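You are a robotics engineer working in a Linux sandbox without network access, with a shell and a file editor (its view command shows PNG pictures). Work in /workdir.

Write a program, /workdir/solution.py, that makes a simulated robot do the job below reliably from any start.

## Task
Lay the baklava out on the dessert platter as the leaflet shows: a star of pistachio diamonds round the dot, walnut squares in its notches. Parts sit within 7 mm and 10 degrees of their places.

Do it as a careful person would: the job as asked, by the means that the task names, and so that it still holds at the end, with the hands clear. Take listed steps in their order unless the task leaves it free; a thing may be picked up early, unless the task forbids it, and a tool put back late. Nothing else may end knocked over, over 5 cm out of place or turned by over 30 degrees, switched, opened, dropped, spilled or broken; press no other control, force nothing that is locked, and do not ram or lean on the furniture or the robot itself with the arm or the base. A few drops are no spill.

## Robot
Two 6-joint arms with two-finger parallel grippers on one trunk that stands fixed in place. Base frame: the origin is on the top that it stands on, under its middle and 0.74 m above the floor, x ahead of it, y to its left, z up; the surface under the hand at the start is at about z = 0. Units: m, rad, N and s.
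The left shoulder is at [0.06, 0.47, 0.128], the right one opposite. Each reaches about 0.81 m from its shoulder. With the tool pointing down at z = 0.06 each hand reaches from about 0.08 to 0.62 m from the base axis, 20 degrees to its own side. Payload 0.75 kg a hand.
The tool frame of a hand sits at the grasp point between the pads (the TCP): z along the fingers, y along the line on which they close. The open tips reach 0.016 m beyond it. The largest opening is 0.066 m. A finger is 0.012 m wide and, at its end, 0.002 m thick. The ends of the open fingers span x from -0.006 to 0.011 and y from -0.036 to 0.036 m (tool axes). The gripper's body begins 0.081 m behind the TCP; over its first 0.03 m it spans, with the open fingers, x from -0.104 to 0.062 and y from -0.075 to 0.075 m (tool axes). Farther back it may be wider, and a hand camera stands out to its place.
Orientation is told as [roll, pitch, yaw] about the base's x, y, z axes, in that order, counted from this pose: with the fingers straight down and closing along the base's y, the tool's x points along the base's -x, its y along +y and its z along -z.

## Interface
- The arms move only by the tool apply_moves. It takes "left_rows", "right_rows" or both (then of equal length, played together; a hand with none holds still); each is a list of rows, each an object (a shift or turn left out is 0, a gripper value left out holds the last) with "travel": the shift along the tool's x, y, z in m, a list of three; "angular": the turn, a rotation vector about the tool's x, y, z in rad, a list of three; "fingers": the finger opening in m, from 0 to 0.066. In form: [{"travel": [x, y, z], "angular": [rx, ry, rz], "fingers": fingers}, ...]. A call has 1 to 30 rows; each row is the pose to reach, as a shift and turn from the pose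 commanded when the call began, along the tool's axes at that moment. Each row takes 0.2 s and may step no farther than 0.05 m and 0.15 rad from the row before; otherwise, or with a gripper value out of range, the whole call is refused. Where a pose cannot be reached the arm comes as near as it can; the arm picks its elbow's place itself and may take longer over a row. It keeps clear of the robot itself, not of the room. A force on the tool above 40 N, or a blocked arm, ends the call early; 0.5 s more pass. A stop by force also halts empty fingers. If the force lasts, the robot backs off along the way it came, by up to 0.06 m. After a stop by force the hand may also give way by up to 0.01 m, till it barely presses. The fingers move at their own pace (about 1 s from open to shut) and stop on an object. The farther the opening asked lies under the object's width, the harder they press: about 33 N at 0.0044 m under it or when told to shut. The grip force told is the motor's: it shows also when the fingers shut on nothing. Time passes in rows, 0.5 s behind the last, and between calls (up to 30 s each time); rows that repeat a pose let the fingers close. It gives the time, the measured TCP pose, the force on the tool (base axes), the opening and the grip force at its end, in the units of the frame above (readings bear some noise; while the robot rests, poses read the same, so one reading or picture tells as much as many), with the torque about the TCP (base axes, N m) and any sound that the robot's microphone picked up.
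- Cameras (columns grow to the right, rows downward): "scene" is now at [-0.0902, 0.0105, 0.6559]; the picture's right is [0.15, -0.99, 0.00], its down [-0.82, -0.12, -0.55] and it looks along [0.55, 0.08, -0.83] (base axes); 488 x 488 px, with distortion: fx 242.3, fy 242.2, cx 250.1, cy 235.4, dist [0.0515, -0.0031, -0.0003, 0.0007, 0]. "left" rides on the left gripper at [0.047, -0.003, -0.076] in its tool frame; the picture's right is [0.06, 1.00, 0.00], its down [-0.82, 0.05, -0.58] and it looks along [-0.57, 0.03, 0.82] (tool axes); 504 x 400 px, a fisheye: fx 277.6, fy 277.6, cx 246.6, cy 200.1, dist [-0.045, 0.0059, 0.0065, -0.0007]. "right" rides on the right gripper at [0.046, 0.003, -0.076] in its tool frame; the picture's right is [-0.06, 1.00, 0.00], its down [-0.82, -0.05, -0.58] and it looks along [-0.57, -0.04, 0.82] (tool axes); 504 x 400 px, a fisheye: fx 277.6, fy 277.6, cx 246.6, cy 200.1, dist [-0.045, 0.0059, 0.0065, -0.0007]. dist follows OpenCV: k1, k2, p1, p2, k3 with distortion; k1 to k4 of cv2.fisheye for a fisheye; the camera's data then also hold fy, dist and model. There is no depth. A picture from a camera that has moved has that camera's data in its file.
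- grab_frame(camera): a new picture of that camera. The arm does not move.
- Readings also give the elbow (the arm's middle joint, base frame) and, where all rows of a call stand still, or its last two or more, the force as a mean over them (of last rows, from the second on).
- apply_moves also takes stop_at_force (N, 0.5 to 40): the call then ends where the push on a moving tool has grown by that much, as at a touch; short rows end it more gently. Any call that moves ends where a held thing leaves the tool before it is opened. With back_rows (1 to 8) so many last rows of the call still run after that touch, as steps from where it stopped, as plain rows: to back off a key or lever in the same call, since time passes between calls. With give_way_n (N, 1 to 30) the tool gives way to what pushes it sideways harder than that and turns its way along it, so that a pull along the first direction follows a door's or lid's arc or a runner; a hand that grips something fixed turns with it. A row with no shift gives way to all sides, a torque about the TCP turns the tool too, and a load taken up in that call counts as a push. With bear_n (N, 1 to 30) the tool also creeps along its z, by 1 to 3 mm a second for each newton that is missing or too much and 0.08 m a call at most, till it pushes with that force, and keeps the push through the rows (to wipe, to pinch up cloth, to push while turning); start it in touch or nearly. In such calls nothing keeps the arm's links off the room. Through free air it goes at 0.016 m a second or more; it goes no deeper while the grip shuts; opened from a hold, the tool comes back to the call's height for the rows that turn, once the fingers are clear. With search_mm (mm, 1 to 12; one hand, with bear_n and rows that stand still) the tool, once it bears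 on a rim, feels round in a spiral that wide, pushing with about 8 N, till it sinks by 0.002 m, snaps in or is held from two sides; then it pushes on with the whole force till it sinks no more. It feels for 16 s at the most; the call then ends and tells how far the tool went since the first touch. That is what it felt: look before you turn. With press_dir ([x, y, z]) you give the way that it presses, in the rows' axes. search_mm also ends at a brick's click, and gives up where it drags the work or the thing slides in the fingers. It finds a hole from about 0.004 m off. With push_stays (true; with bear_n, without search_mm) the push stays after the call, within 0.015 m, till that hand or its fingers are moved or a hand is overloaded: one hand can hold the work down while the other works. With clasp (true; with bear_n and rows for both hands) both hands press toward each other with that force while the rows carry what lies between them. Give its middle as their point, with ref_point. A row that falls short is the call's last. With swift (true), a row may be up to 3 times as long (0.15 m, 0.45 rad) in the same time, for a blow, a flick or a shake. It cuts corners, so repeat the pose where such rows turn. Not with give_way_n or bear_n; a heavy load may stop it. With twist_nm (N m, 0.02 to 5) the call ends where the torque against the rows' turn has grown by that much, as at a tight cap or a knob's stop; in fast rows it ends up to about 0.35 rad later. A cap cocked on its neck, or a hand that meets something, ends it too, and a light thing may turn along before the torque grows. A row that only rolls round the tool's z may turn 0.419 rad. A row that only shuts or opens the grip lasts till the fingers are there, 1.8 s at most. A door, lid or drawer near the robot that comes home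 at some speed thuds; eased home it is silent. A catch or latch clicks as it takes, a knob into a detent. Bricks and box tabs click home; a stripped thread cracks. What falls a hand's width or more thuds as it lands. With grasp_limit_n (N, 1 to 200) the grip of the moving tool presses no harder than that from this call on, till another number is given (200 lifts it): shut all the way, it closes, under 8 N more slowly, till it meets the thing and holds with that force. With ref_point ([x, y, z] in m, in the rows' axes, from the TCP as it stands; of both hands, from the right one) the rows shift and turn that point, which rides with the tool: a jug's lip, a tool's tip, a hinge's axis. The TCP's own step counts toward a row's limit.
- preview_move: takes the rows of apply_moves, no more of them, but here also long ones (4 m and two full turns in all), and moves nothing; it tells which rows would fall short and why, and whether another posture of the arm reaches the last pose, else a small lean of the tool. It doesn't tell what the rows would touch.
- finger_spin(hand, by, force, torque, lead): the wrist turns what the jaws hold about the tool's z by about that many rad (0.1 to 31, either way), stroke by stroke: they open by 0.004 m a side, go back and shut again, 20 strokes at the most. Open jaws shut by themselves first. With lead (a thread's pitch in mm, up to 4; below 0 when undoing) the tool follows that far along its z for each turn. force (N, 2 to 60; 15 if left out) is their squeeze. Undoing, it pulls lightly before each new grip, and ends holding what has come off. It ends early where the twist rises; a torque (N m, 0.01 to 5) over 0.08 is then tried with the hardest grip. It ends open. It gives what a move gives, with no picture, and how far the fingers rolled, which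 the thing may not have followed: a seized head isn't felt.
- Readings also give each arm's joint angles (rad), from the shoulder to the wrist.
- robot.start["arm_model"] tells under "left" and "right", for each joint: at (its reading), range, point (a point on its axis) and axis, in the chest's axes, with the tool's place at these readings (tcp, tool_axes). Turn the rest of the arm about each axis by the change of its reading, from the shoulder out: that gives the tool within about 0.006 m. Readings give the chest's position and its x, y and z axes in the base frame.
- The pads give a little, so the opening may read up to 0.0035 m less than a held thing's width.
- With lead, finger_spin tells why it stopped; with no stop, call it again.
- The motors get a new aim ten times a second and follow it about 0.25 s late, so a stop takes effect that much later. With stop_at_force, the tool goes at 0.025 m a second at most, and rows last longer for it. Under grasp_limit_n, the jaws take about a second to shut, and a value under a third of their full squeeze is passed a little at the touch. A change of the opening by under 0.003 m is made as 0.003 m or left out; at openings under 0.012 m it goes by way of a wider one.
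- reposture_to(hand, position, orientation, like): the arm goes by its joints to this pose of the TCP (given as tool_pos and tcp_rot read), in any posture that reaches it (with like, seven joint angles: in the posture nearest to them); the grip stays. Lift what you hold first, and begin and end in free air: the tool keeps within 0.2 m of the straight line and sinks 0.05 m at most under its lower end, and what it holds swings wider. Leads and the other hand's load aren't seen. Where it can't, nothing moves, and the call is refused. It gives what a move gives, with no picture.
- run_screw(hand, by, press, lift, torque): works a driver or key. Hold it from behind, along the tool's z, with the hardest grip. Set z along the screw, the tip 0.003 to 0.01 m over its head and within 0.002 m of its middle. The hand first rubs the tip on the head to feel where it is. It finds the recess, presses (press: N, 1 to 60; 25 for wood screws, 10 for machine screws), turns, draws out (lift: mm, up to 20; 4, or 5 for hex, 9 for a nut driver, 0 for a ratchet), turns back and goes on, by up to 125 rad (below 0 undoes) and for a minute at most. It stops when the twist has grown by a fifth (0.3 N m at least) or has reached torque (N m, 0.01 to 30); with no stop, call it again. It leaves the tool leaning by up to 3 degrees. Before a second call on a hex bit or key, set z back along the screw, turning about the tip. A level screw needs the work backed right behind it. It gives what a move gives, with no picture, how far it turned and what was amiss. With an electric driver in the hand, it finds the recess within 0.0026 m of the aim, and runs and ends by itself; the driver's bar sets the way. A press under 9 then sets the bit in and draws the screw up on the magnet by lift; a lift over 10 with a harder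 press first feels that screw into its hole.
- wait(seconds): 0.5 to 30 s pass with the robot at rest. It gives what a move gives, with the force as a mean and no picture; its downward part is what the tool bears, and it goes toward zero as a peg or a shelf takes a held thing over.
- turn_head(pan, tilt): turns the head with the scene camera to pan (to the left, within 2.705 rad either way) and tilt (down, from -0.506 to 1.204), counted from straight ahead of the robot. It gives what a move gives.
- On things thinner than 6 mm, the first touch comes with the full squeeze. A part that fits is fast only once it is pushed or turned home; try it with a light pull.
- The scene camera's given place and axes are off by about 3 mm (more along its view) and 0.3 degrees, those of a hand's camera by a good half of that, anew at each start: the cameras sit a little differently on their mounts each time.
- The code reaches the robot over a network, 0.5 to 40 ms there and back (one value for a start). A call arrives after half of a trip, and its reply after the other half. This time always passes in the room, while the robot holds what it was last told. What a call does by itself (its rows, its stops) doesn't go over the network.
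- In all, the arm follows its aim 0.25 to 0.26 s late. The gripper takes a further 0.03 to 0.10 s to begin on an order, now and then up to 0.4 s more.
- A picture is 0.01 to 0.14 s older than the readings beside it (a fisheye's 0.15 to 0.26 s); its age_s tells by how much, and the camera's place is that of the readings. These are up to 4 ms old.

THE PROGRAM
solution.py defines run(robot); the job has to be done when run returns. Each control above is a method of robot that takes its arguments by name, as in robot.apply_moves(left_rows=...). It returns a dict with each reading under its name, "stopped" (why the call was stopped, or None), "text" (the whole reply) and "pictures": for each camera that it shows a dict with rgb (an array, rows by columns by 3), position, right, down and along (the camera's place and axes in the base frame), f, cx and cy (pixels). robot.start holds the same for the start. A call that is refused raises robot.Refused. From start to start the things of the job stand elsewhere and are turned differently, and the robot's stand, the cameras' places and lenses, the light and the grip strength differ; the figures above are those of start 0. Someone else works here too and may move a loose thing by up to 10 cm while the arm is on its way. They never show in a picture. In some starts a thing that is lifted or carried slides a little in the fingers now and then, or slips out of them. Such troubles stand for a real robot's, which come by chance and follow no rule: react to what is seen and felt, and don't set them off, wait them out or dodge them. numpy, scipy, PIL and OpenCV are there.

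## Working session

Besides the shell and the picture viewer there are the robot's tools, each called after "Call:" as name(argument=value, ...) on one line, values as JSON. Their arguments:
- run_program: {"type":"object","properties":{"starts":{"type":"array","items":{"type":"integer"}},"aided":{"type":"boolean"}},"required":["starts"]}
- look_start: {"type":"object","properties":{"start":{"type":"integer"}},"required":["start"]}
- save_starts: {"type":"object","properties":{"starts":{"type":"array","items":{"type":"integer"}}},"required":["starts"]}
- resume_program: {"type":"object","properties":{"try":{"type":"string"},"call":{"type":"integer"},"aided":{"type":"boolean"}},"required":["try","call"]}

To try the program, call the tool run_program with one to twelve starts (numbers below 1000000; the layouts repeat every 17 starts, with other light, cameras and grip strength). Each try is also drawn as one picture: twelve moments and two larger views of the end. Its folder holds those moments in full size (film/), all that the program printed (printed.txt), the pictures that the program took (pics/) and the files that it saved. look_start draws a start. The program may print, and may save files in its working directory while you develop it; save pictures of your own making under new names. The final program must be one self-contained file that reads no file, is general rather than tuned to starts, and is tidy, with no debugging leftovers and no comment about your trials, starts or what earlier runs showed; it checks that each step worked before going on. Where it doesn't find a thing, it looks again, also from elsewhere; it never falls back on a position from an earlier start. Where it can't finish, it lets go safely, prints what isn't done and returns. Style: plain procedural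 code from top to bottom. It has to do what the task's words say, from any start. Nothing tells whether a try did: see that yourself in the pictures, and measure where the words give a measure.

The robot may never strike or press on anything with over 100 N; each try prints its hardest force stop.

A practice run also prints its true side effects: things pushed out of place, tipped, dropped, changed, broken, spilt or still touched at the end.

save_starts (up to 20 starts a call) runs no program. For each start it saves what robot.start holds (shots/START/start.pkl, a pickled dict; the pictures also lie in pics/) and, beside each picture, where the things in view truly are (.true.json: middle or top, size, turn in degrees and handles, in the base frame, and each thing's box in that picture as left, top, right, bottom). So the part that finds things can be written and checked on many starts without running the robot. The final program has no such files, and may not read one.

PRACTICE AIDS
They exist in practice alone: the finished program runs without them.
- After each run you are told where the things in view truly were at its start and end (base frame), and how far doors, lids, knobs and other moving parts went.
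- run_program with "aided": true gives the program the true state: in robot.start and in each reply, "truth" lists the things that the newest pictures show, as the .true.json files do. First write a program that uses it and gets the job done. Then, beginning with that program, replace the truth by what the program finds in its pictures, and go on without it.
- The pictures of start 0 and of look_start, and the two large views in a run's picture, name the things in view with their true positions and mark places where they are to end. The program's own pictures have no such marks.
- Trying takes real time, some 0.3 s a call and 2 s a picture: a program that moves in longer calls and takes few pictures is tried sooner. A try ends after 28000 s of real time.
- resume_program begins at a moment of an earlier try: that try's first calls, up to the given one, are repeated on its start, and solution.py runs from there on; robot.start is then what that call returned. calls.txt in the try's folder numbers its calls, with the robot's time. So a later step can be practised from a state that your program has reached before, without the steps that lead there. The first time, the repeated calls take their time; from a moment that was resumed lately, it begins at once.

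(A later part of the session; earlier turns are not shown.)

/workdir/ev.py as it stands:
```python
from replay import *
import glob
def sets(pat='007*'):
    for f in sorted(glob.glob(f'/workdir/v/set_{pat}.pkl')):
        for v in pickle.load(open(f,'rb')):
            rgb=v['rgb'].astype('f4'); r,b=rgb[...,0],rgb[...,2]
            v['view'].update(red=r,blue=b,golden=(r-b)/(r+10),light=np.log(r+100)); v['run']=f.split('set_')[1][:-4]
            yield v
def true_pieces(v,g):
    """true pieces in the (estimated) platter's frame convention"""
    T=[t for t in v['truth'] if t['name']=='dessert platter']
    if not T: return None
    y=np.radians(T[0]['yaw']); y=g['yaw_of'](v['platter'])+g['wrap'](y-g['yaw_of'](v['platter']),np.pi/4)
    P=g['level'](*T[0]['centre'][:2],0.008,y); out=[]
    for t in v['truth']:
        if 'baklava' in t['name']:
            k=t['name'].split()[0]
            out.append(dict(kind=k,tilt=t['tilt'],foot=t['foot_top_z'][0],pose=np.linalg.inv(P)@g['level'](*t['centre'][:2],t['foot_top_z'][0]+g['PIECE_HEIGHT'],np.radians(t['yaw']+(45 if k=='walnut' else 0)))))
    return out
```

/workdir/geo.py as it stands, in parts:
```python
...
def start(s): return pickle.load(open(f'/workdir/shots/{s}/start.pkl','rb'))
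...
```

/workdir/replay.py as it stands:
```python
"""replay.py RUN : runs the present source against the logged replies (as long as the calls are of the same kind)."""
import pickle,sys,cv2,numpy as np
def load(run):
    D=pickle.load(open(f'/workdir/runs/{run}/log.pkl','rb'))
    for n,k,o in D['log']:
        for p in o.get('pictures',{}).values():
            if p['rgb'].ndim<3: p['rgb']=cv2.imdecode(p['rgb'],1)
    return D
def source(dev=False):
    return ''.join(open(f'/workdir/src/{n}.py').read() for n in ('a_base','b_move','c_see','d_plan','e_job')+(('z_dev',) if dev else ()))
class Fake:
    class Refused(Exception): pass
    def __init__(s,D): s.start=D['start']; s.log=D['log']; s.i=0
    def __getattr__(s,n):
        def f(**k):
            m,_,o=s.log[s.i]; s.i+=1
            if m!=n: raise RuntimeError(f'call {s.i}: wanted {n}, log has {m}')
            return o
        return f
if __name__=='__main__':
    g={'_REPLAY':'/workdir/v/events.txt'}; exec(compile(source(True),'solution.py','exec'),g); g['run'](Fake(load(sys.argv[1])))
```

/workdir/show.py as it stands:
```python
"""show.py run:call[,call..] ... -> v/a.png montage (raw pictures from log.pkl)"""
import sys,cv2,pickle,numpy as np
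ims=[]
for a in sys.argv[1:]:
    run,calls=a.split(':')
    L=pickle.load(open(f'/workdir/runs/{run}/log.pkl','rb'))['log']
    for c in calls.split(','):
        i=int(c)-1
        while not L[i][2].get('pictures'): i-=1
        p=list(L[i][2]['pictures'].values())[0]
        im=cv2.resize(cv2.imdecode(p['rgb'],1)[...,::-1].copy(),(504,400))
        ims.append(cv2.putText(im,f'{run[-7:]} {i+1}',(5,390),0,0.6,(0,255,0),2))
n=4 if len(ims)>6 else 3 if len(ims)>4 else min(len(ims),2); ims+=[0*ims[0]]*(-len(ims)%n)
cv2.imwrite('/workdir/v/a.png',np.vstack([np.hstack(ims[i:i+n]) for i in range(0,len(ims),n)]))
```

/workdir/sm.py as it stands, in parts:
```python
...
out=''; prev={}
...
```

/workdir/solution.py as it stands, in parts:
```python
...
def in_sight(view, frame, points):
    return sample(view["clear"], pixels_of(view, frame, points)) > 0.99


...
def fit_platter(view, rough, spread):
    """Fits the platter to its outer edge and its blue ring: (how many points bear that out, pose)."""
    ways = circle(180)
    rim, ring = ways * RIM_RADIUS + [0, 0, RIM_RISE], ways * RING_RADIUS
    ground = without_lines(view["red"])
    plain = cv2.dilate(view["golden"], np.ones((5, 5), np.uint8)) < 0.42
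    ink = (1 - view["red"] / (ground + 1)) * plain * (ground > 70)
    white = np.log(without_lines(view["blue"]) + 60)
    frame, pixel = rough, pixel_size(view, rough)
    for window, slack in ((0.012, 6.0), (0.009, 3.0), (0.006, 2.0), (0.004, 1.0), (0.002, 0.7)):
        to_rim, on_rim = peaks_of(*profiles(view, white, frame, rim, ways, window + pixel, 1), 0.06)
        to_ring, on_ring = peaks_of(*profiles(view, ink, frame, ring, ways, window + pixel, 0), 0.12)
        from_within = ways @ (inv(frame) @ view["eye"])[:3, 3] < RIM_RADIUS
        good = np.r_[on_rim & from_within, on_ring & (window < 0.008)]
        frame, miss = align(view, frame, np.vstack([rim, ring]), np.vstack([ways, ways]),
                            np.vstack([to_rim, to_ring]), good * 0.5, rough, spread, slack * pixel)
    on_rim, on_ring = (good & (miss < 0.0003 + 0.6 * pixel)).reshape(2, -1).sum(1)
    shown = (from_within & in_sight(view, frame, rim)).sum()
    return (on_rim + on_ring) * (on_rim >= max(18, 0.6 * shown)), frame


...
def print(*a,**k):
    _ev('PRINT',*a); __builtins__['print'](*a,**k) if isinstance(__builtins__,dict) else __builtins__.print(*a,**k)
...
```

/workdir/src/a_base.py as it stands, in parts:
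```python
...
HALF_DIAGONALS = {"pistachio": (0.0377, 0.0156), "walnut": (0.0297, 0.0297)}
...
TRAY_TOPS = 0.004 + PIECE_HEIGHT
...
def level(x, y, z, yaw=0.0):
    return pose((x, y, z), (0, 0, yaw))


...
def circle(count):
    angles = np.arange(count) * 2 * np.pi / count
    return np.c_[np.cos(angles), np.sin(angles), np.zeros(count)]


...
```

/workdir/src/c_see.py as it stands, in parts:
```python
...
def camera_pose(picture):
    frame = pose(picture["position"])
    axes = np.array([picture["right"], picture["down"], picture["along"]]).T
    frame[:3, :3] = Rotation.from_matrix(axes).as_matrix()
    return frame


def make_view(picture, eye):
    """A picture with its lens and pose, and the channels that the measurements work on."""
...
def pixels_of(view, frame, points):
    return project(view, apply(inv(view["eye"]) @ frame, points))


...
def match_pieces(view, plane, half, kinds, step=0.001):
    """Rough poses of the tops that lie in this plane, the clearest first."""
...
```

View /workdir/v/a.png

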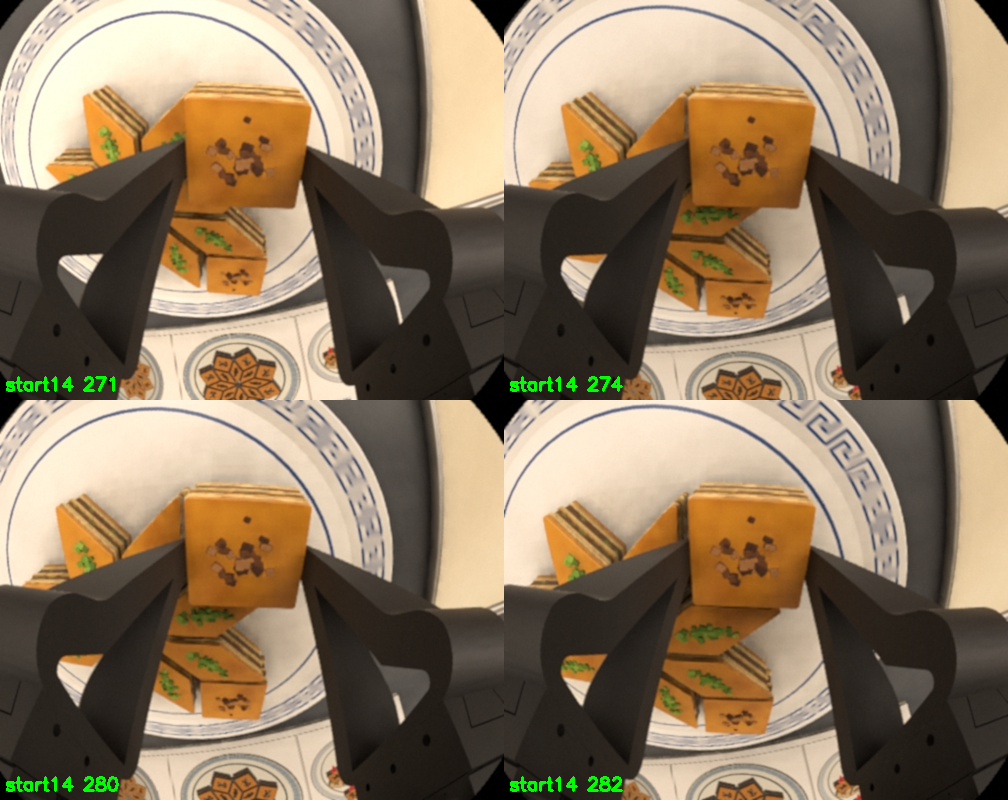

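```bash
cd /workdir && cat > rp3.py <<'E'
"""rp3.py RUN [lastcall]: replays and stores the inputs of every measure_platter"""
from replay import *
import copy
run=sys.argv[1]; last=int(sys.argv[2]) if len(sys.argv)>2 else 10**6
g={'_REPLAY':'/workdir/v/events.txt'}; exec(compile(source(True),'solution.py','exec'),g)
D=load(run); D['log']=D['log'][:last]; rb=Fake(D); out=[]; f=g['measure_platter']
def mp(arm,view,world,spread):
    rec=dict(i=rb.i,rgb=D['log'][rb.i-1][2]['pictures'][arm['name']]['rgb'],view={k:copy.deepcopy(v) for k,v in view.items() if k not in('red','blue','golden','light')},prior=world['platter'].copy(),spread=spread,held=bool(arm['load']),truth=D['log'][rb.i-1][2].get('truth'))
    rec['ok']=f(arm,view,world,spread); rec['after']=world['platter'].copy(); out.append(rec); return rec['ok']
g['measure_platter']=mp
g['run'](rb)
pickle.dump(out,open(f'v/set_mp{run}.pkl','wb')); print(run,len(out),sum(not r['ok'] for r in out))
E
(python3 rp3.py 023_start14 470 | tail -1; python3 rp3.py 023_start2 | tail -1 ) & (python3 rp3.py 023_start11 | tail -1); wait
cat > e9.py <<'E'
from ev import *
src=source().replace("    return (on_rim + on_ring) * (on_rim >=","    DBG[:]=[int(on_rim),int(shown),int(on_ring),int(in_sight(view, frame, ring).sum())]\n    return (on_rim + on_ring) * (on_rim >=")
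DBG=[]; exec(src)
for v in sets('mp023*'):
    if not v['ok']:
        s,P=fit_platter(v['view'],v['prior'],v['spread']); print(v['run'][-7:],v['i'],v['held'],DBG,np.round((P-v['prior'])[:3,3]*1000,1),end=' | ')
E
python3 e9.py
```

```text
023_start14 113 12
023_start11 147 11
023_start2 129 7
start11 169 True [32, 34, 10, 83] [ 1.6 -1.4 -0.9] | start11 220 True [28, 50, 61, 77] [-0.2 -0.1  0.1] | start11 541 True [33, 59, 34, 103] [ 0.4 -0.3 -0.6] | start11 547 True [35, 59, 39, 97] [-0.6  0.3 -0.1] | start11 572 True [29, 58, 30, 104] [ 0.  -0.2 -0.4] | start11 580 True [30, 58, 28, 102] [ 0.6 -0.   0.2] | start11 607 True [24, 60, 18, 107] [ 2.1 -1.7 -4.3] | start11 615 True [31, 57, 29, 105] [-0.1 -0.  -0.5] | start11 640 True [26, 61, 14, 108] [ 2.5 -2.7 -4.8] | start11 648 True [31, 58, 37, 102] [-0.4  0.1  0.7] | start11 675 True [28, 58, 30, 102] [ 0.2 -0.8 -1.5] | start14 274 True [36, 61, 93, 111] [-0.6  0.1 -0.4] | start14 282 True [27, 55, 76, 96] [-0.9  0.2 -1.1] | start14 310 True [29, 57, 78, 98] [ 0.1 -0.2  1.1] | start14 318 True [31, 57, 78, 99] [-0.1  0.  -0.1] | start14 343 True [32, 58, 82, 109] [-0.2  0.1 -0.7] | start14 351 True [30, 56, 78, 98] [-0.1  0.2 -0.2] | start14 378 True [28, 55, 79, 99] [0.1 0.3 0.1] | start14 384 True [33, 58, 90, 110] [-0.5 -0.1  0.3] | start14 408 True [34, 59, 88, 111] [-0.2  0.3 -0.7] | start14 416 True [29, 55, 76, 97] [-0.3  0.2  0. ] | start14 443 True [27, 56, 77, 99] [0.2 0.1 0.4] | start14 451 True [29, 56, 75, 97] [-0.6  0.5  0. ] | _start2 114 True [24, 44, 72, 80] [ 0.1 -0.2  0.1] | _start2 122 True [22, 40, 72, 79] [-0.   0.5  0.5] | _start2 149 True [17, 35, 69, 78] [-0.1  0.2 -0. ] | _start2 157 True [16, 32, 70, 77] [ 0.   0.2 -0.2] | _start2 188 True [17, 36, 71, 78] [-0.2  0.  -0.2] | _start2 196 True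 [14, 33, 68, 77] [0.3 0.4 0.2] | _start2 229 True [19, 38, 70, 77] [-0.3 -0.2  0.6] | 
```

```bash
cd /workdir && cat > e10.py <<'E'
from ev import *
src=source().replace("    return (on_rim + on_ring) * (on_rim >=","    DBG[:]=[good, miss < 0.0003 + 0.6 * pixel, np.vstack([rim,ring]), ink]\n    return (on_rim + on_ring) * (on_rim >=")
DBG=[]; exec(src)
want={a.split(':')[0]:[int(c) for c in a.split(':')[1].split(',')] for a in sys.argv[1:]}; ims=[]
for v in sets('mp023*'):
    if v['i'] in want.get(v['run'].split('start')[1],[]):
        s,P=fit_platter(v['view'],v['prior'],v['spread']); im=cv2.resize(v['rgb'][...,::-1].copy(),None,fx=1.5,fy=1.5)
        for g,m,p in zip(DBG[0],DBG[1],pixels_of(v['view'],P,DBG[2])):
            cv2.circle(im,tuple(np.round(p*1.5+0.25).astype(int).tolist()),2,(0,200,0) if g and m else (0,200,255) if g else (0,0,255),-1)
        ims.append(cv2.putText(im,f"{v['run'][-7:]} {v['i']}",(5,590),0,0.6,(0,255,0),2))
cv2.imwrite('v/a.png',np.vstack([np.hstack(ims[i:i+2]) for i in range(0,len(ims),2)]))
E
python3 e10.py 11:169,607 2:196 14:282
```

```text
(no output)
```

View /workdir/v/a.png

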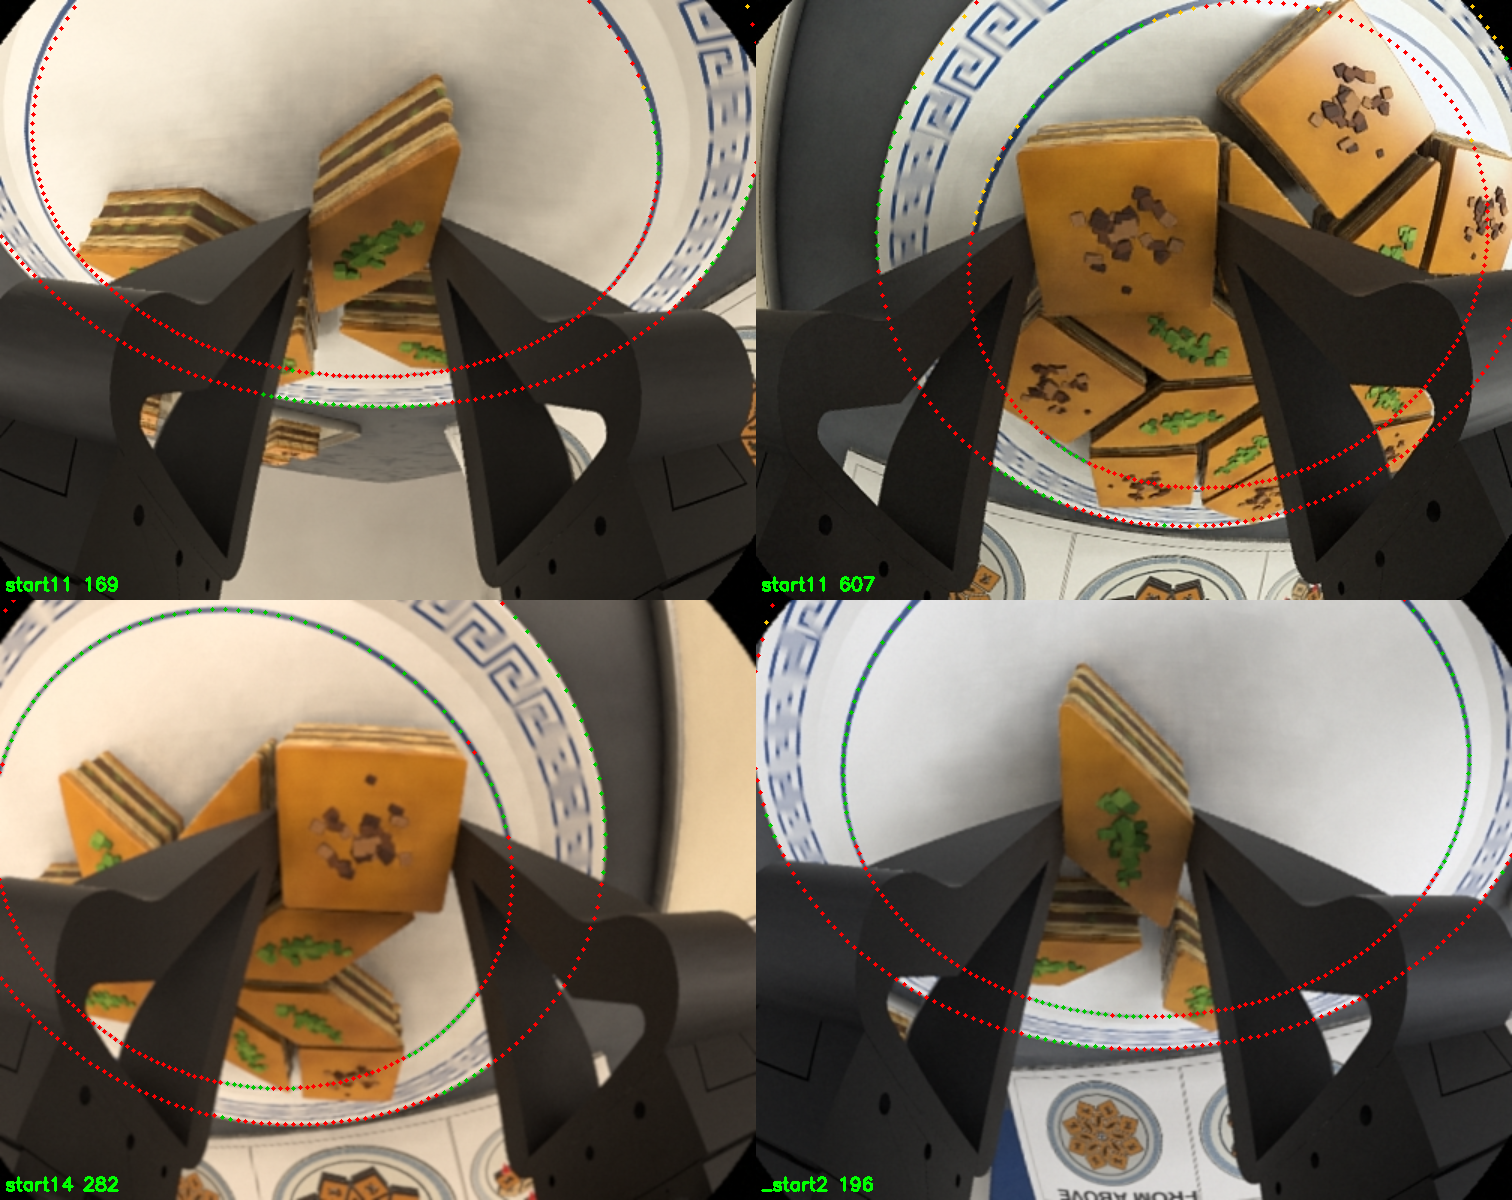

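```bash
cd /workdir && python3 - <<'E'
import pickle,numpy as np,glob
for s in (0,1,2,5,11,14,16):
    S=pickle.load(open(f'shots/{s}/start.pkl','rb'))
    for h in('left','right'):
        p=S['pictures'][h]; im=np.asarray(p['rgb']).astype(float).max(-1); y,x=np.mgrid[:im.shape[0],:im.shape[1]]
        r=np.hypot((x-p['cx'])/p['f'],(y-p['cy'])/p['fy']); top=y<150
        print(s,h[0],round(p['f']),im.shape,round(r.max(),2),[int(np.percentile(im[top&(r>a)&(r<a+.02)],75)) if (top&(r>a)&(r<a+.02)).any() else None for a in np.arange(0.94,1.16,0.02)],round(im[r>r.max()-.02].max()))
E
cat > dist.py <<'E'
import pickle,glob,numpy as np,sys
for f in sorted(glob.glob(sys.argv[1]+'/log.pkl')):
    D=pickle.load(open(f,'rb')); last={}; out=[]
    for i,(n,k,o) in enumerate(D['log']):
        for t in o.get('truth',[]):
            if 'bakl' in t['name']: continue
            c=np.array(t['centre'][:2])
            if t['name'] in last and np.linalg.norm(c-last[t['name']])>0.005: out.append((i,t['name'],last[t['name']].tolist(),c.tolist()))
            last[t['name']]=c
    print(f[-19:-8],out[:3],list(last))
E
python3 dist.py 'runs/023*' | cut -c1-200; grep -c 'follow None' runs/023*/events.txt | tr '\n' ' '; for r in runs/023*; do python3 sm.py $(basename $r) | grep -E 'FAIL|EXAMINE|RECOVER|blob|PUT_BACK|NOSUPPLY' | grep -v noplatter | cut -c1-260 | sed "s/^/$(basename $r | cut -c5-)/" ; done
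```

```text
0 l 278 (400, 504) 1.17 [173, 175, 177, 185, 187, 189, 188, 15, 3, 2, 3] 7
0 r 278 (400, 504) 1.17 [218, 214, 199, 190, 130, 129, 129, 17, 1, 1, 2] 4
1 l 278 (400, 504) 1.17 [196, 199, 211, 197, 195, 194, 178, 1, 1, 1, 2] 3
1 r 278 (400, 504) 1.17 [236, 237, 237, 238, 239, 242, 242, 17, 2, 2, 1] 7
2 l 278 (400, 504) 1.17 [187, 193, 198, 225, 235, 237, 236, 7, 1, 1, 1] 3
2 r 278 (400, 504) 1.17 [139, 138, 134, 134, 139, 148, 147, 1, 1, 1, 1] 2
5 l 278 (400, 504) 1.17 [170, 165, 167, 173, 170, 169, 170, 6, 2, 2, 2] 5
5 r 278 (400, 504) 1.17 [205, 183, 181, 116, 121, 124, 129, 1, 1, 1, 1] 3
11 l 278 (400, 504) 1.17 [130, 187, 228, 230, 233, 228, 156, 1, 1, 1, 1] 3
11 r 278 (400, 504) 1.17 [222, 150, 138, 143, 147, 148, 153, 1, 1, 2, 2] 4
14 l 278 (400, 504) 1.17 [254, 254, 255, 255, 255, 255, 254, 52, 1, 1, 1] 2
14 r 278 (400, 504) 1.17 [251, 248, 181, 205, 250, 218, 188, 25, 2, 2, 2] 5
16 l 278 (400, 504) 1.17 [213, 227, 221, 239, 235, 191, 178, 11, 1, 1, 1] 4
16 r 278 (400, 504) 1.17 [225, 225, 225, 226, 224, 220, 210, 12, 2, 2, 2] 5
023_start10 [] ['dessert platter']
023_start11 [] ['dessert platter']
023_start12 [] ['dessert platter']
023_start13 [] ['dessert platter']
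023_start14 [] ['dessert platter']
023_start15 [] ['dessert platter']
/023_start2 [] ['dessert platter']
/023_start4 [] ['dessert platter']
/023_start6 [] ['dessert platter']
/023_start7 [] ['dessert platter']
/023_start9 [] ['dessert platter']
runs/023_start10/events.txt:1 runs/023_start11/events.txt:3 runs/023_start12/events.txt:1 runs/023_start13/events.txt:1 runs/023_start14/events.txt:0 runs/023_start15/events.txt:3 runs/023_start2/events.txt:0 runs/023_start4/events.txt:1 runs/023_start6/events.txt:0 runs/023_start7/events.txt:1 runs/023_start9/events.txt:0 start10 L0 (-42.7,0.0) via RECOVER@108 pick@108 | 111 n=2  
start10 R0 (-72.6,-30.1) nofollow pick FAIL@381 EXAMINE@387(at [451.1, -295.0] None) | 389 n=10  
start10 R0 (30.1,-72.6) RECOVER@421 pick@421 | 423 n=11  
start11 R0 (-42.7,0.0) nofollow pick FAIL@127 EXAMINE@131(at [318.5, -63.2] pistachio s 0.97 [319.6, -62.6, 32.7] tilt 2) R0 (-42.7,0.0) pick@137 1.0^42.3 H5.2 f26 d5.0 0.4^19.0 0.4^-0.9 | 148 n=3 +p180:2.1/0 -p157:60.9/68 
start11 R0 (30.2,30.2) nofollow pick FAIL@299 EXAMINE@303(at [318.6, -63.2] pistachio s 0.97 [319.0, -63.2, 32.1] tilt 7) R0 (30.2,30.2) pick@310 0.6^42.1 0.4^42.0 H3.8 f-0 d5.6 0.7^22.0 0.5^5.3 1.0^11.8 | 327 n=7 +p45:0.4/0 -p158:60.7/66 
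start11 R0 (30.1,-72.6) nofollow pick FAIL@424 EXAMINE@430(at [413.0, -445.4] None) | 432 n=11  
start11 R8 (30.1,72.6) pick@464 0.6^45.2 H4.3 f1 d6.7 2.7^14.7 0.7^11.3 blob | 479 n=13 +w67:3.2/0 
start11 R0 (72.6,-30.1) pick@512 2.8^42.7 H4.1 f3 d5.9 0.6^22.2 0.5^11.1 blob | 525 n=15 w112:1.0/1 +w338:1.7/0 
start12 R0 (-30.2,-30.2) nofollow pick FAIL@222 EXAMINE@226(at [268.0, -14.1] pistachio s 0.98 [268.5, -14.2, 36.0] tilt 1) R0 (-30.2,-30.2) pick@233 1.4^41.3 H4.0 f1 d6.5 0.8^21.4 0.4^9.2 0.8^10.3 | 246 n=6 +p226:1.7/1 -p158:59.7/68 
start12 L16 (30.2,30.2) pick@256 8.2^41.7 2.1^41.0 H3.7 f-1 d4.4 1.4^22.5 1.8^12.0 0.6^8.5 1.1^9.2 1.2^8.3 LOWER_TO_TOPS_FAIL@274 2.1^41.2 H3.7 f-0 d4.1 1.4^20.4 0.6^6.9 0.3^11.2 | 289 n=7 +p46:0.9/1 
start13 L-8 (-0.0,-42.7) nofollow pick FAIL@19 EXAMINE@25(at [412.3, 342.4] None) | 27 n=0  
start15 L8 (42.7,0.0) pick@64 RECOVER@67 HNone | 69 n=2  
start15 L0 (0.0,42.7) nofollow pick FAIL@94 EXAMINE@98(at [469.9, 256.9] pistachio s 1.00 [470.5, 254.3, 36.3] tilt 17) L0 (0.0,42.7) pick@105 3.8^39.8 H6.4 f25 d4.6 0.6^20.7 0.6^0.1 | 117 n=4 +p89:0.8/0 
start15 None EXAMINE@122(at [679.8, -13.7] None) | 124 n=4  
start15 R-24 (72.6,30.1) nofollow pick FAIL@270 EXAMINE@274(at [279.7, -234.3] walnut s 1.00 [280.0, -233.5, 26.9] tilt 2) R-24 (72.6,30.1) pick@283 4.8^44.1 H4.2 f-0 d4.5 1.2^16.6 0.8^12.4 1.6^10.5 | 297 n=10 +w21:3.0/0 
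start15 R0 (30.1,-72.6) pick@332 1.5^40.9 H3.7 f-0 d5.3 0.2^19.9 1.6^9.4 0.2^9.3 blob | 347 n=12 +w292:3.4/0 
start15 L0 (30.1,72.6) nofollow pick FAIL@375 EXAMINE@383(at [280.1, 35.7] walnut s 1.00 [276.8, 39.2, 35.5] tilt 6) L0 (30.1,72.6) pick@390 2.1^45.2 H4.3 f0 d6.8 1.5^17.7 1.2^9.7 | 401 n=13 +w67:4.0/1 -w158:15.6/45 
start4 RECOVER@18 L0 (-0.0,-42.7) via pick@28 7.3^40.4 H20.0 f99 d5.5 0.8^21.5 0.3^-0.3 | 40 n=1 +p112:60.1/67 
start4 L0 (-42.7,0.0) via nofollow pick FAIL@148 EXAMINE@152(at [322.7, 265.3] pistachio s 1.00 [314.5, 256.0, 28.2] tilt 5) L0 (-42.7,0.0) via pick@159 8.5^39.6 0.5^41.3 H19.0 f18 d5.8 0.2^22.1 0.7^0.2 | 174 n=4 +p111:58.0/67 
start6 None EXAMINE@92(at [614.7, -6.4] None) | 95 n=3  
start6 None EXAMINE@108(at [629.1, 21.7] None) | 110 n=3  
start6 L0 (30.2,30.2) RECOVER@207 pick@207 | 209 n=7  
start7 L-8 (30.2,-30.2) pick@103 RECOVER@106 HNone | 108 n=4  
start7 L8 (-30.1,72.6) nofollow pick FAIL@225 EXAMINE@231(at [358.2, -29.1] walnut s 1.00 [364.6, -21.2, 33.3] tilt 4) L8 (-30.1,72.6) pick@244 5.1^38.0 H3.7 f1 d3.8 0.5^20.0 0.4^8.1 | 256 n=9 p180:3.7/1 +w113:3.1/1 -w247:17.6/44 
start7 R-8 (30.1,-72.6) pick@339 11.5^41.6 2.6^41.8 H3.4 f1 d5.6 0.6^18.0 1.3^8.5 1.9^10.4 2.0^11.9 LOWER_TO_TOPS_FAIL@352 67.3^43.8 68.9^39.4 67.3^37.2 6.8^42.8 H3.4 f1 d0.5 1.1^18.9 1.5^3.5 0.7^3.8 | 378 n=12 +w293:2.7/2 
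start7 L-16 (72.6,-30.1) RECOVER@497 pick@497 | 499 n=15 w244:17.6/41 
```

```bash
cd /workdir && f(){ echo "== $1"; awk -v a=$2 -v b=$3 '$1>=a && $1<=b' runs/023_start$1/events.txt | cut -c1-150; }; f 6 84 112 | grep -v survey; f 4 15 21; f 7 352 370 | grep -v measure_pl; python3 show.py 023_start6:88,90,92,106 023_start15:119,121 023_start7:359,365
```

```text
== 6
84 travel left True goal [517.1, 110.1, 196.5] err [0.6, 0.8, -1.2] rot [0.1, 0.3, -0.0] w 0.0656 t 143.8
85 find_supply pistachio [614.7, -6.4, 34.7] around 1
85 plan_move None
86 travel left True goal [319.9, 470.1, 220.0] err [-0.5, -0.8, 0.7] rot [0.2, 0.2, -0.2] w 0.0656 t 149.4
87 travel right True goal [566.4, -51.2, 116.9] err [0.3, -0.8, 0.9] rot [-0.0, 0.1, -0.0] w 0.066 t 154.2
88 find_askew []
89 travel right True goal [574.7, -53.4, 120.0] err [0.3, -0.4, 0.6] rot [-0.0, 0.3, -0.1] w 0.066 t 158.8
90 find_askew []
91 travel right True goal [561.2, -43.8, 117.4] err [-0.5, -0.7, -2.7] rot [-0.1, 0.3, -0.0] w 0.066 t 164.9
92 find_askew []
92 examine at [614.7, -6.4] None
93 travel right True goal [319.9, -469.9, 220.0] err [1.4, 1.8, 0.8] rot [-0.2, -0.5, -0.1] w 0.066 t 171.5
94 travel left True goal [340.8, 89.3, 208.5] err [-0.6, -0.3, -0.2] rot [-0.2, 0.1, -0.1] w 0.0656 t 175.4
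95 measure_platter left True [361.6, 55.2, 8.0] yaw 1.7 tilt [1.1, 0.4] drop 1.1
96 travel left True goal [517.1, 110.1, 196.5] err [0.9, 2.6, 0.3] rot [-0.3, -0.0, 0.1] w 0.0656 t 179.5
97 find_supply pistachio [629.1, 21.7, 35.6] around 1
97 plan_move None
98 travel left True goal [580.3, 64.1, 116.1] err [-0.8, -0.8, 3.9] rot [0.1, -0.2, 0.1] w 0.0656 t 183.3
99 find_askew [('p', 0.86, [645, 7, 62], 4), ('p', 0.78, [617, 34, 55], 23), ('p', 0.75, [618, 33, 54], 23)]
100 travel left True goal [575.7, 57.0, 116.6] err [1.9, -1.3, 1.8] rot [-0.2, -0.4, -0.2] w 0.0656 t 189.1
101 find_askew [('p', 0.78, [624, 25, 56], 22), ('p', 0.73, [610, 48, 65], 34), ('p', 0.73, [598, 15, 48], 27)]
102 travel left True goal [588.0, 66.4, 119.0] err [-1.2, 0.2, -1.1] rot [0.3, 0.4, -0.0] w 0.0656 t 196.2
103 find_askew [('p', 0.75, [633, 2, 35], 18), ('p', 0.72, [619, 53, 68], 27)]
104 travel left True goal [577.0, 49.4, 120.2] err [0.5, 0.1, -1.1] rot [0.1, 0.2, -0.1] w 0.0656 t 204.6
105 find_askew [('p', 0.88, [643, 8, 31], 47), ('p', 0.81, [642, 8, 33], 48), ('p', 0.78, [632, 29, 53], 28)]
106 travel left True goal [319.9, 470.1, 220.0] err [0.0, -0.7, -2.8] rot [-0.0, -0.1, -0.0] w 0.0656 t 212.4
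107 travel left True goal [589.2, 66.4, 119.6] err [-2.2, 0.3, -2.4] rot [0.3, 0.1, -0.3] w 0.0656 t 217.8
108 find_askew [('p', 0.94, [648, 2, 20], 33), ('p', 0.84, [637, 16, 42], 18), ('p', 0.72, [634, 40, 59], 12)]
108 examine at [629.1, 21.7] None
109 travel left True goal [340.6, 89.3, 208.5] err [0.0, 1.4, -1.6] rot [0.1, -0.1, -0.1] w 0.0656 t 224.8
110 measure_platter left True [361.6, 55.1, 8.0] yaw 1.6 tilt [1.1, 0.4] drop 1.5
111 travel left True goal [342.1, 418.8, 230.1] err [0.3, 2.1, -1.9] rot [0.0, 0.2, 0.1] w 0.0656 t 229.8
112 find_supply pistachio [380.8, 408.0, 26.8] around 2
112 plan_move left lean 0 place [0.0, 42.7, 25.6] direct
== 4
18 recover left
18 travel left False goal [76.8, 379.4, 187.3] err [-1.2, -0.0, 46.9] rot [-0.4, 0.5, -0.2] w 0.066 t 42.1
19 travel left True goal [128.3, 189.3, 223.4] err [0.6, 0.9, -1.2] rot [0.3, -0.1, 0.1] w 0.066 t 46.1
20 find_supply pistachio [243.9, 158.5, 28.9] around 4
20 plan_move left lean 0 place [-0.0, -42.7, 25.6] via [-36.4, 87.8, 25.6]
21 travel left True goal [245.5, 155.1, 80.8] err [-0.1, -1.6, 1.7] rot [-0.4, -0.2, -0.3] w 0.0429 t 50.4
== 7
352 follow s 0.70 [428.6, -8.4, 45.1] moved [-0.7, -1.4, 0.2] rot [1.8, -1.4, 0.4] n [-1.5, -1.9]
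352 left_to_go 2.0 11.9
352 travel right False goal [433.1, 0.8, 52.9] err [-1.5, -1.9, 1.8] rot [2.0, -1.5, 0.4] w 0.0414 t 614.9
352 lower_to_tops False
353 travel right True goal [431.6, -1.1, 84.8] err [0.4, -0.3, -0.7] rot [-0.0, -0.0, 0.2] w 0.0414 t 616.8
354 travel right True goal [365.2, -7.8, 84.5] err [0.9, 0.6, 1.6] rot [0.1, -0.3, 0.2] w 0.0414 t 620.4
355 follow s 0.75 [362.9, -14.5, 76.9] moved [-0.0, 0.1, -0.2] rot [1.5, -0.4, 0.5] n [-0.6, -1.6]
355 left_to_go 67.3 43.8
357 travel right True goal [422.5, -9.8, 84.4] err [0.9, -0.1, -0.6] rot [-0.1, 0.3, -0.2] w 0.0414 t 628.0
358 follow s 0.75 [432.4, -12.6, 72.4] moved [1.4, 0.8, -2.5] rot [-0.3, -1.8, -0.4] n [-1.5, 0.4]
358 left_to_go 68.9 39.4
359 travel right True goal [366.1, -7.1, 87.2] err [-0.5, 1.4, -0.3] rot [-0.1, -0.1, -0.1] w 0.0414 t 633.6
360 follow s 0.72 [362.9, -11.5, 71.1] moved [-0.2, 2.9, -4.2] rot [1.9, -0.6, 0.8] n [-0.7, -1.9]
360 left_to_go 67.3 37.2
362 travel right True goal [423.8, -10.3, 91.2] err [1.4, -0.6, 0.7] rot [0.1, 0.2, -0.2] w 0.0414 t 641.5
363 follow s 0.69 [432.5, -14.4, 76.7] moved [1.1, -0.5, 0.4] rot [0.8, 3.1, 0.6] n [3.3, -0.8]
363 left_to_go 6.8 42.8
363 hover shift [0.5, -2.8] body 3.4 finger 1 depth 0.5
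364 travel right True goal [423.9, -3.8, 81.9] err [-1.3, 1.8, -0.7] rot [0.1, 0.1, 0.5] w 0.0414 t 643.2
365 travel right True goal [423.9, -3.8, 81.9] err [-1.6, 0.5, -1.8] rot [-0.1, 0.1, -0.1] w 0.0414 t 644.3
366 travel right True goal [423.9, -3.8, 81.9] err [-1.3, 0.8, -2.0] rot [0.0, 0.0, -0.0] w 0.0414 t 645.5
367 travel right True goal [423.9, -3.8, 68.3] err [0.1, 0.3, -0.3] rot [0.1, 0.2, 0.0] w 0.0414 t 646.8
368 follow s 0.83 [431.8, -7.1, 52.5] moved [-0.2, 0.3, -0.7] rot [0.2, 1.4, -0.3] n [1.6, -0.3]
368 left_to_go 1.1 18.9
368 slip_in True
369 travel right True goal [422.6, -3.5, 52.8] err [-0.6, 0.6, 0.5] rot [-0.1, 0.4, -0.2] w 0.0414 t 648.7
370 follow s 0.86 [429.5, -5.9, 37.5] moved [-0.7, 0.5, -0.5] rot [-0.9, -0.7, 0.7] n [-0.3, 1.0]
370 left_to_go 1.5 3.5
```

View /workdir/v/a.png

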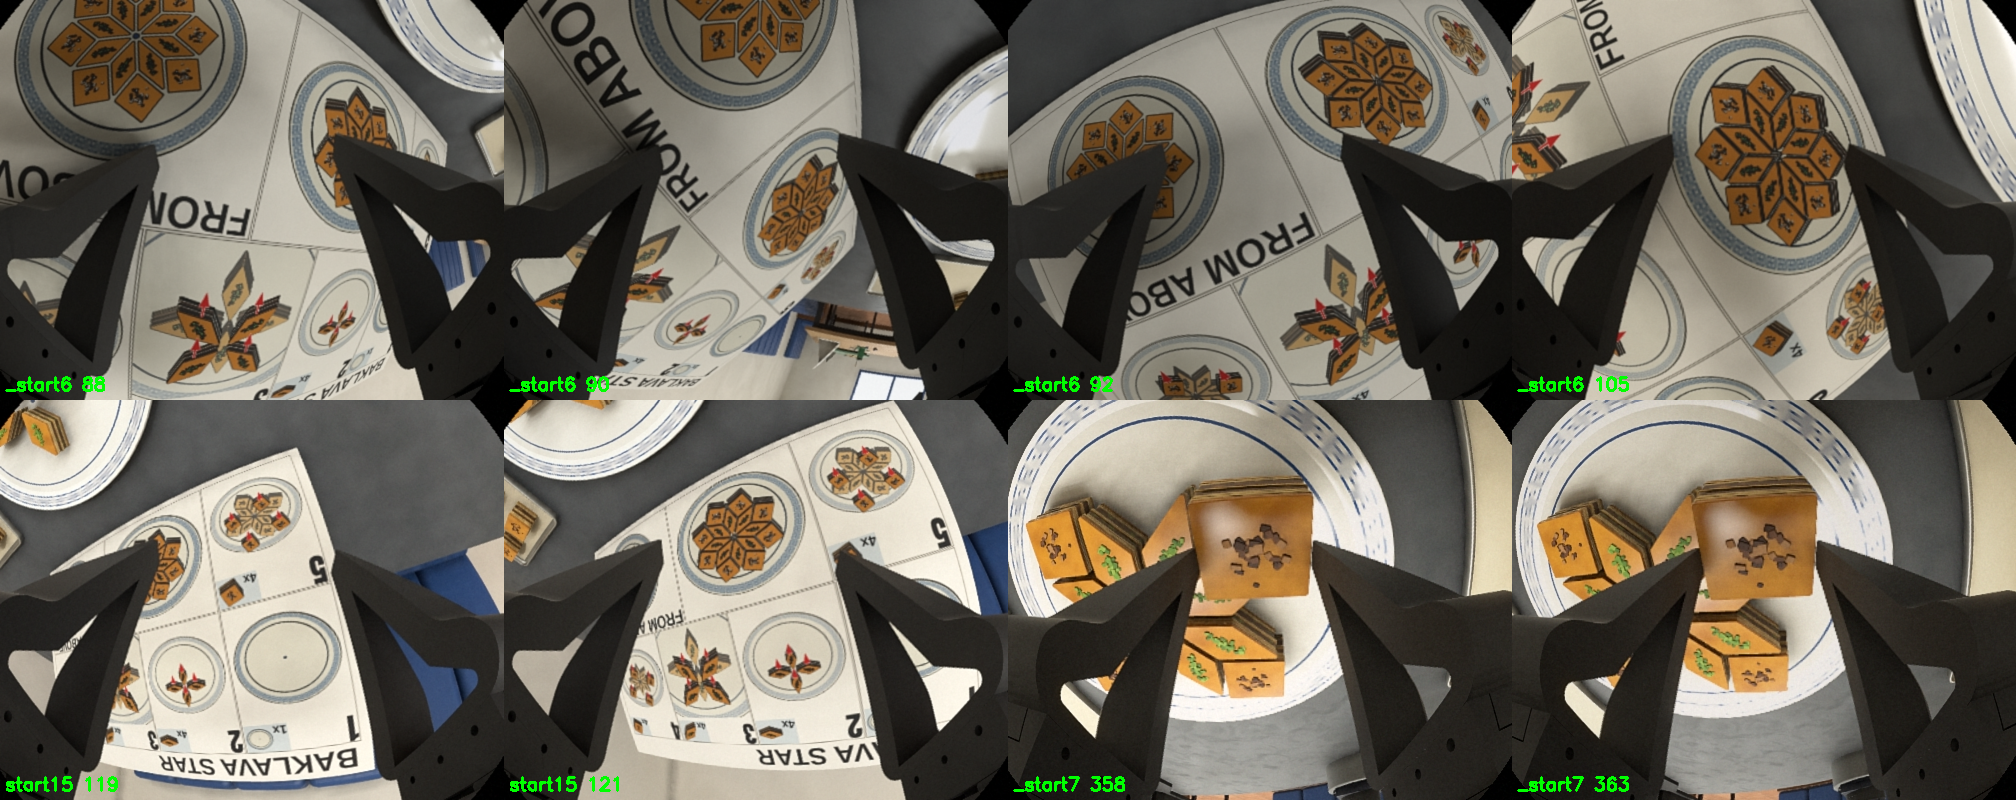

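```bash
cd /workdir && cat > e11.py <<'E'
from views import *
import json
exec(source())
L=load('023_start4')['log']; print([l for l in L[15][2]['text'].split('\n') if 'reach' in l])
im=np.full((700,900,3),255,np.uint8); px=lambda p:(int(450-p[1]*700),int(420-p[0]*700))
cv2.circle(im,px((0,0)),105,(0,0,0),1); real=[];false=[]
for s in range(17):
    S=pickle.load(open(f'shots/{s}/start.pkl','rb')); T=json.load(open(f'shots/{s}/pics/000_scene.true.json'))['things']
    p=S['pictures']['scene']; v=make_view(p,camera_pose(p)); c=np.array(T[0]['centre'][:2])
    R=np.array([t['centre'][:2] for t in T[1:]])
    for r in R: cv2.circle(im,px(r-c),3,(0,160,0),-1)
    for l in match_pieces(v,level(0.3,0,TRAY_TOPS),0.64,HALF_DIAGONALS,0.002):
        q=l['pose'][:2,3]
        if norm(R-q,axis=1).min()<0.03: real.append(l['score'])
        elif q[0]>0.04 and min(norm(q-[0.06,y]) for y in(.47,-.47))<0.66:
            cv2.circle(im,px(q-c),2 if l['score']<0.2 else 4,(0,0,255),1); false.append(l['score'])
cv2.imwrite('v/a.png',im); print(np.percentile(real,[5,25,50,75]),np.percentile(false,[50,75,95,100]))
# the card's corners in layout 4
S=pickle.load(open('shots/4/start.pkl','rb')); p=S['pictures']['scene']; E=camera_pose(p); v=make_view(p,E)
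def ray(u,w):
    x=cv2.undistortPoints(np.array([[[u,w]]],float),v['lens'],v['dist'])[0,0]; return E[:3,:3]@np.r_[x,1]
o=E[:3,3]; B=[o-ray(*a)*o[2]/ray(*a)[2] for a in((200,192),(302,182))]; W=norm(B[0]-B[1]); a,b=ray(183,104),ray(305,94)
a/=-a[2]; b/=-b[2]; t=W/norm(a-b); print(np.round(B,3),W,np.round(o+t*a,3),np.round(o+t*b,3))
E
python3 e11.py
```

```text
[]
[0.15704903 0.17527771 0.19269547 0.21487151] [0.14037731 0.18327693 0.211708   0.22679782]
[[ 0.557  0.09   0.   ]
 [ 0.545 -0.335  0.   ]] 0.4243969738453046 [0.71  0.088 0.259] [ 0.707 -0.336  0.259]
```

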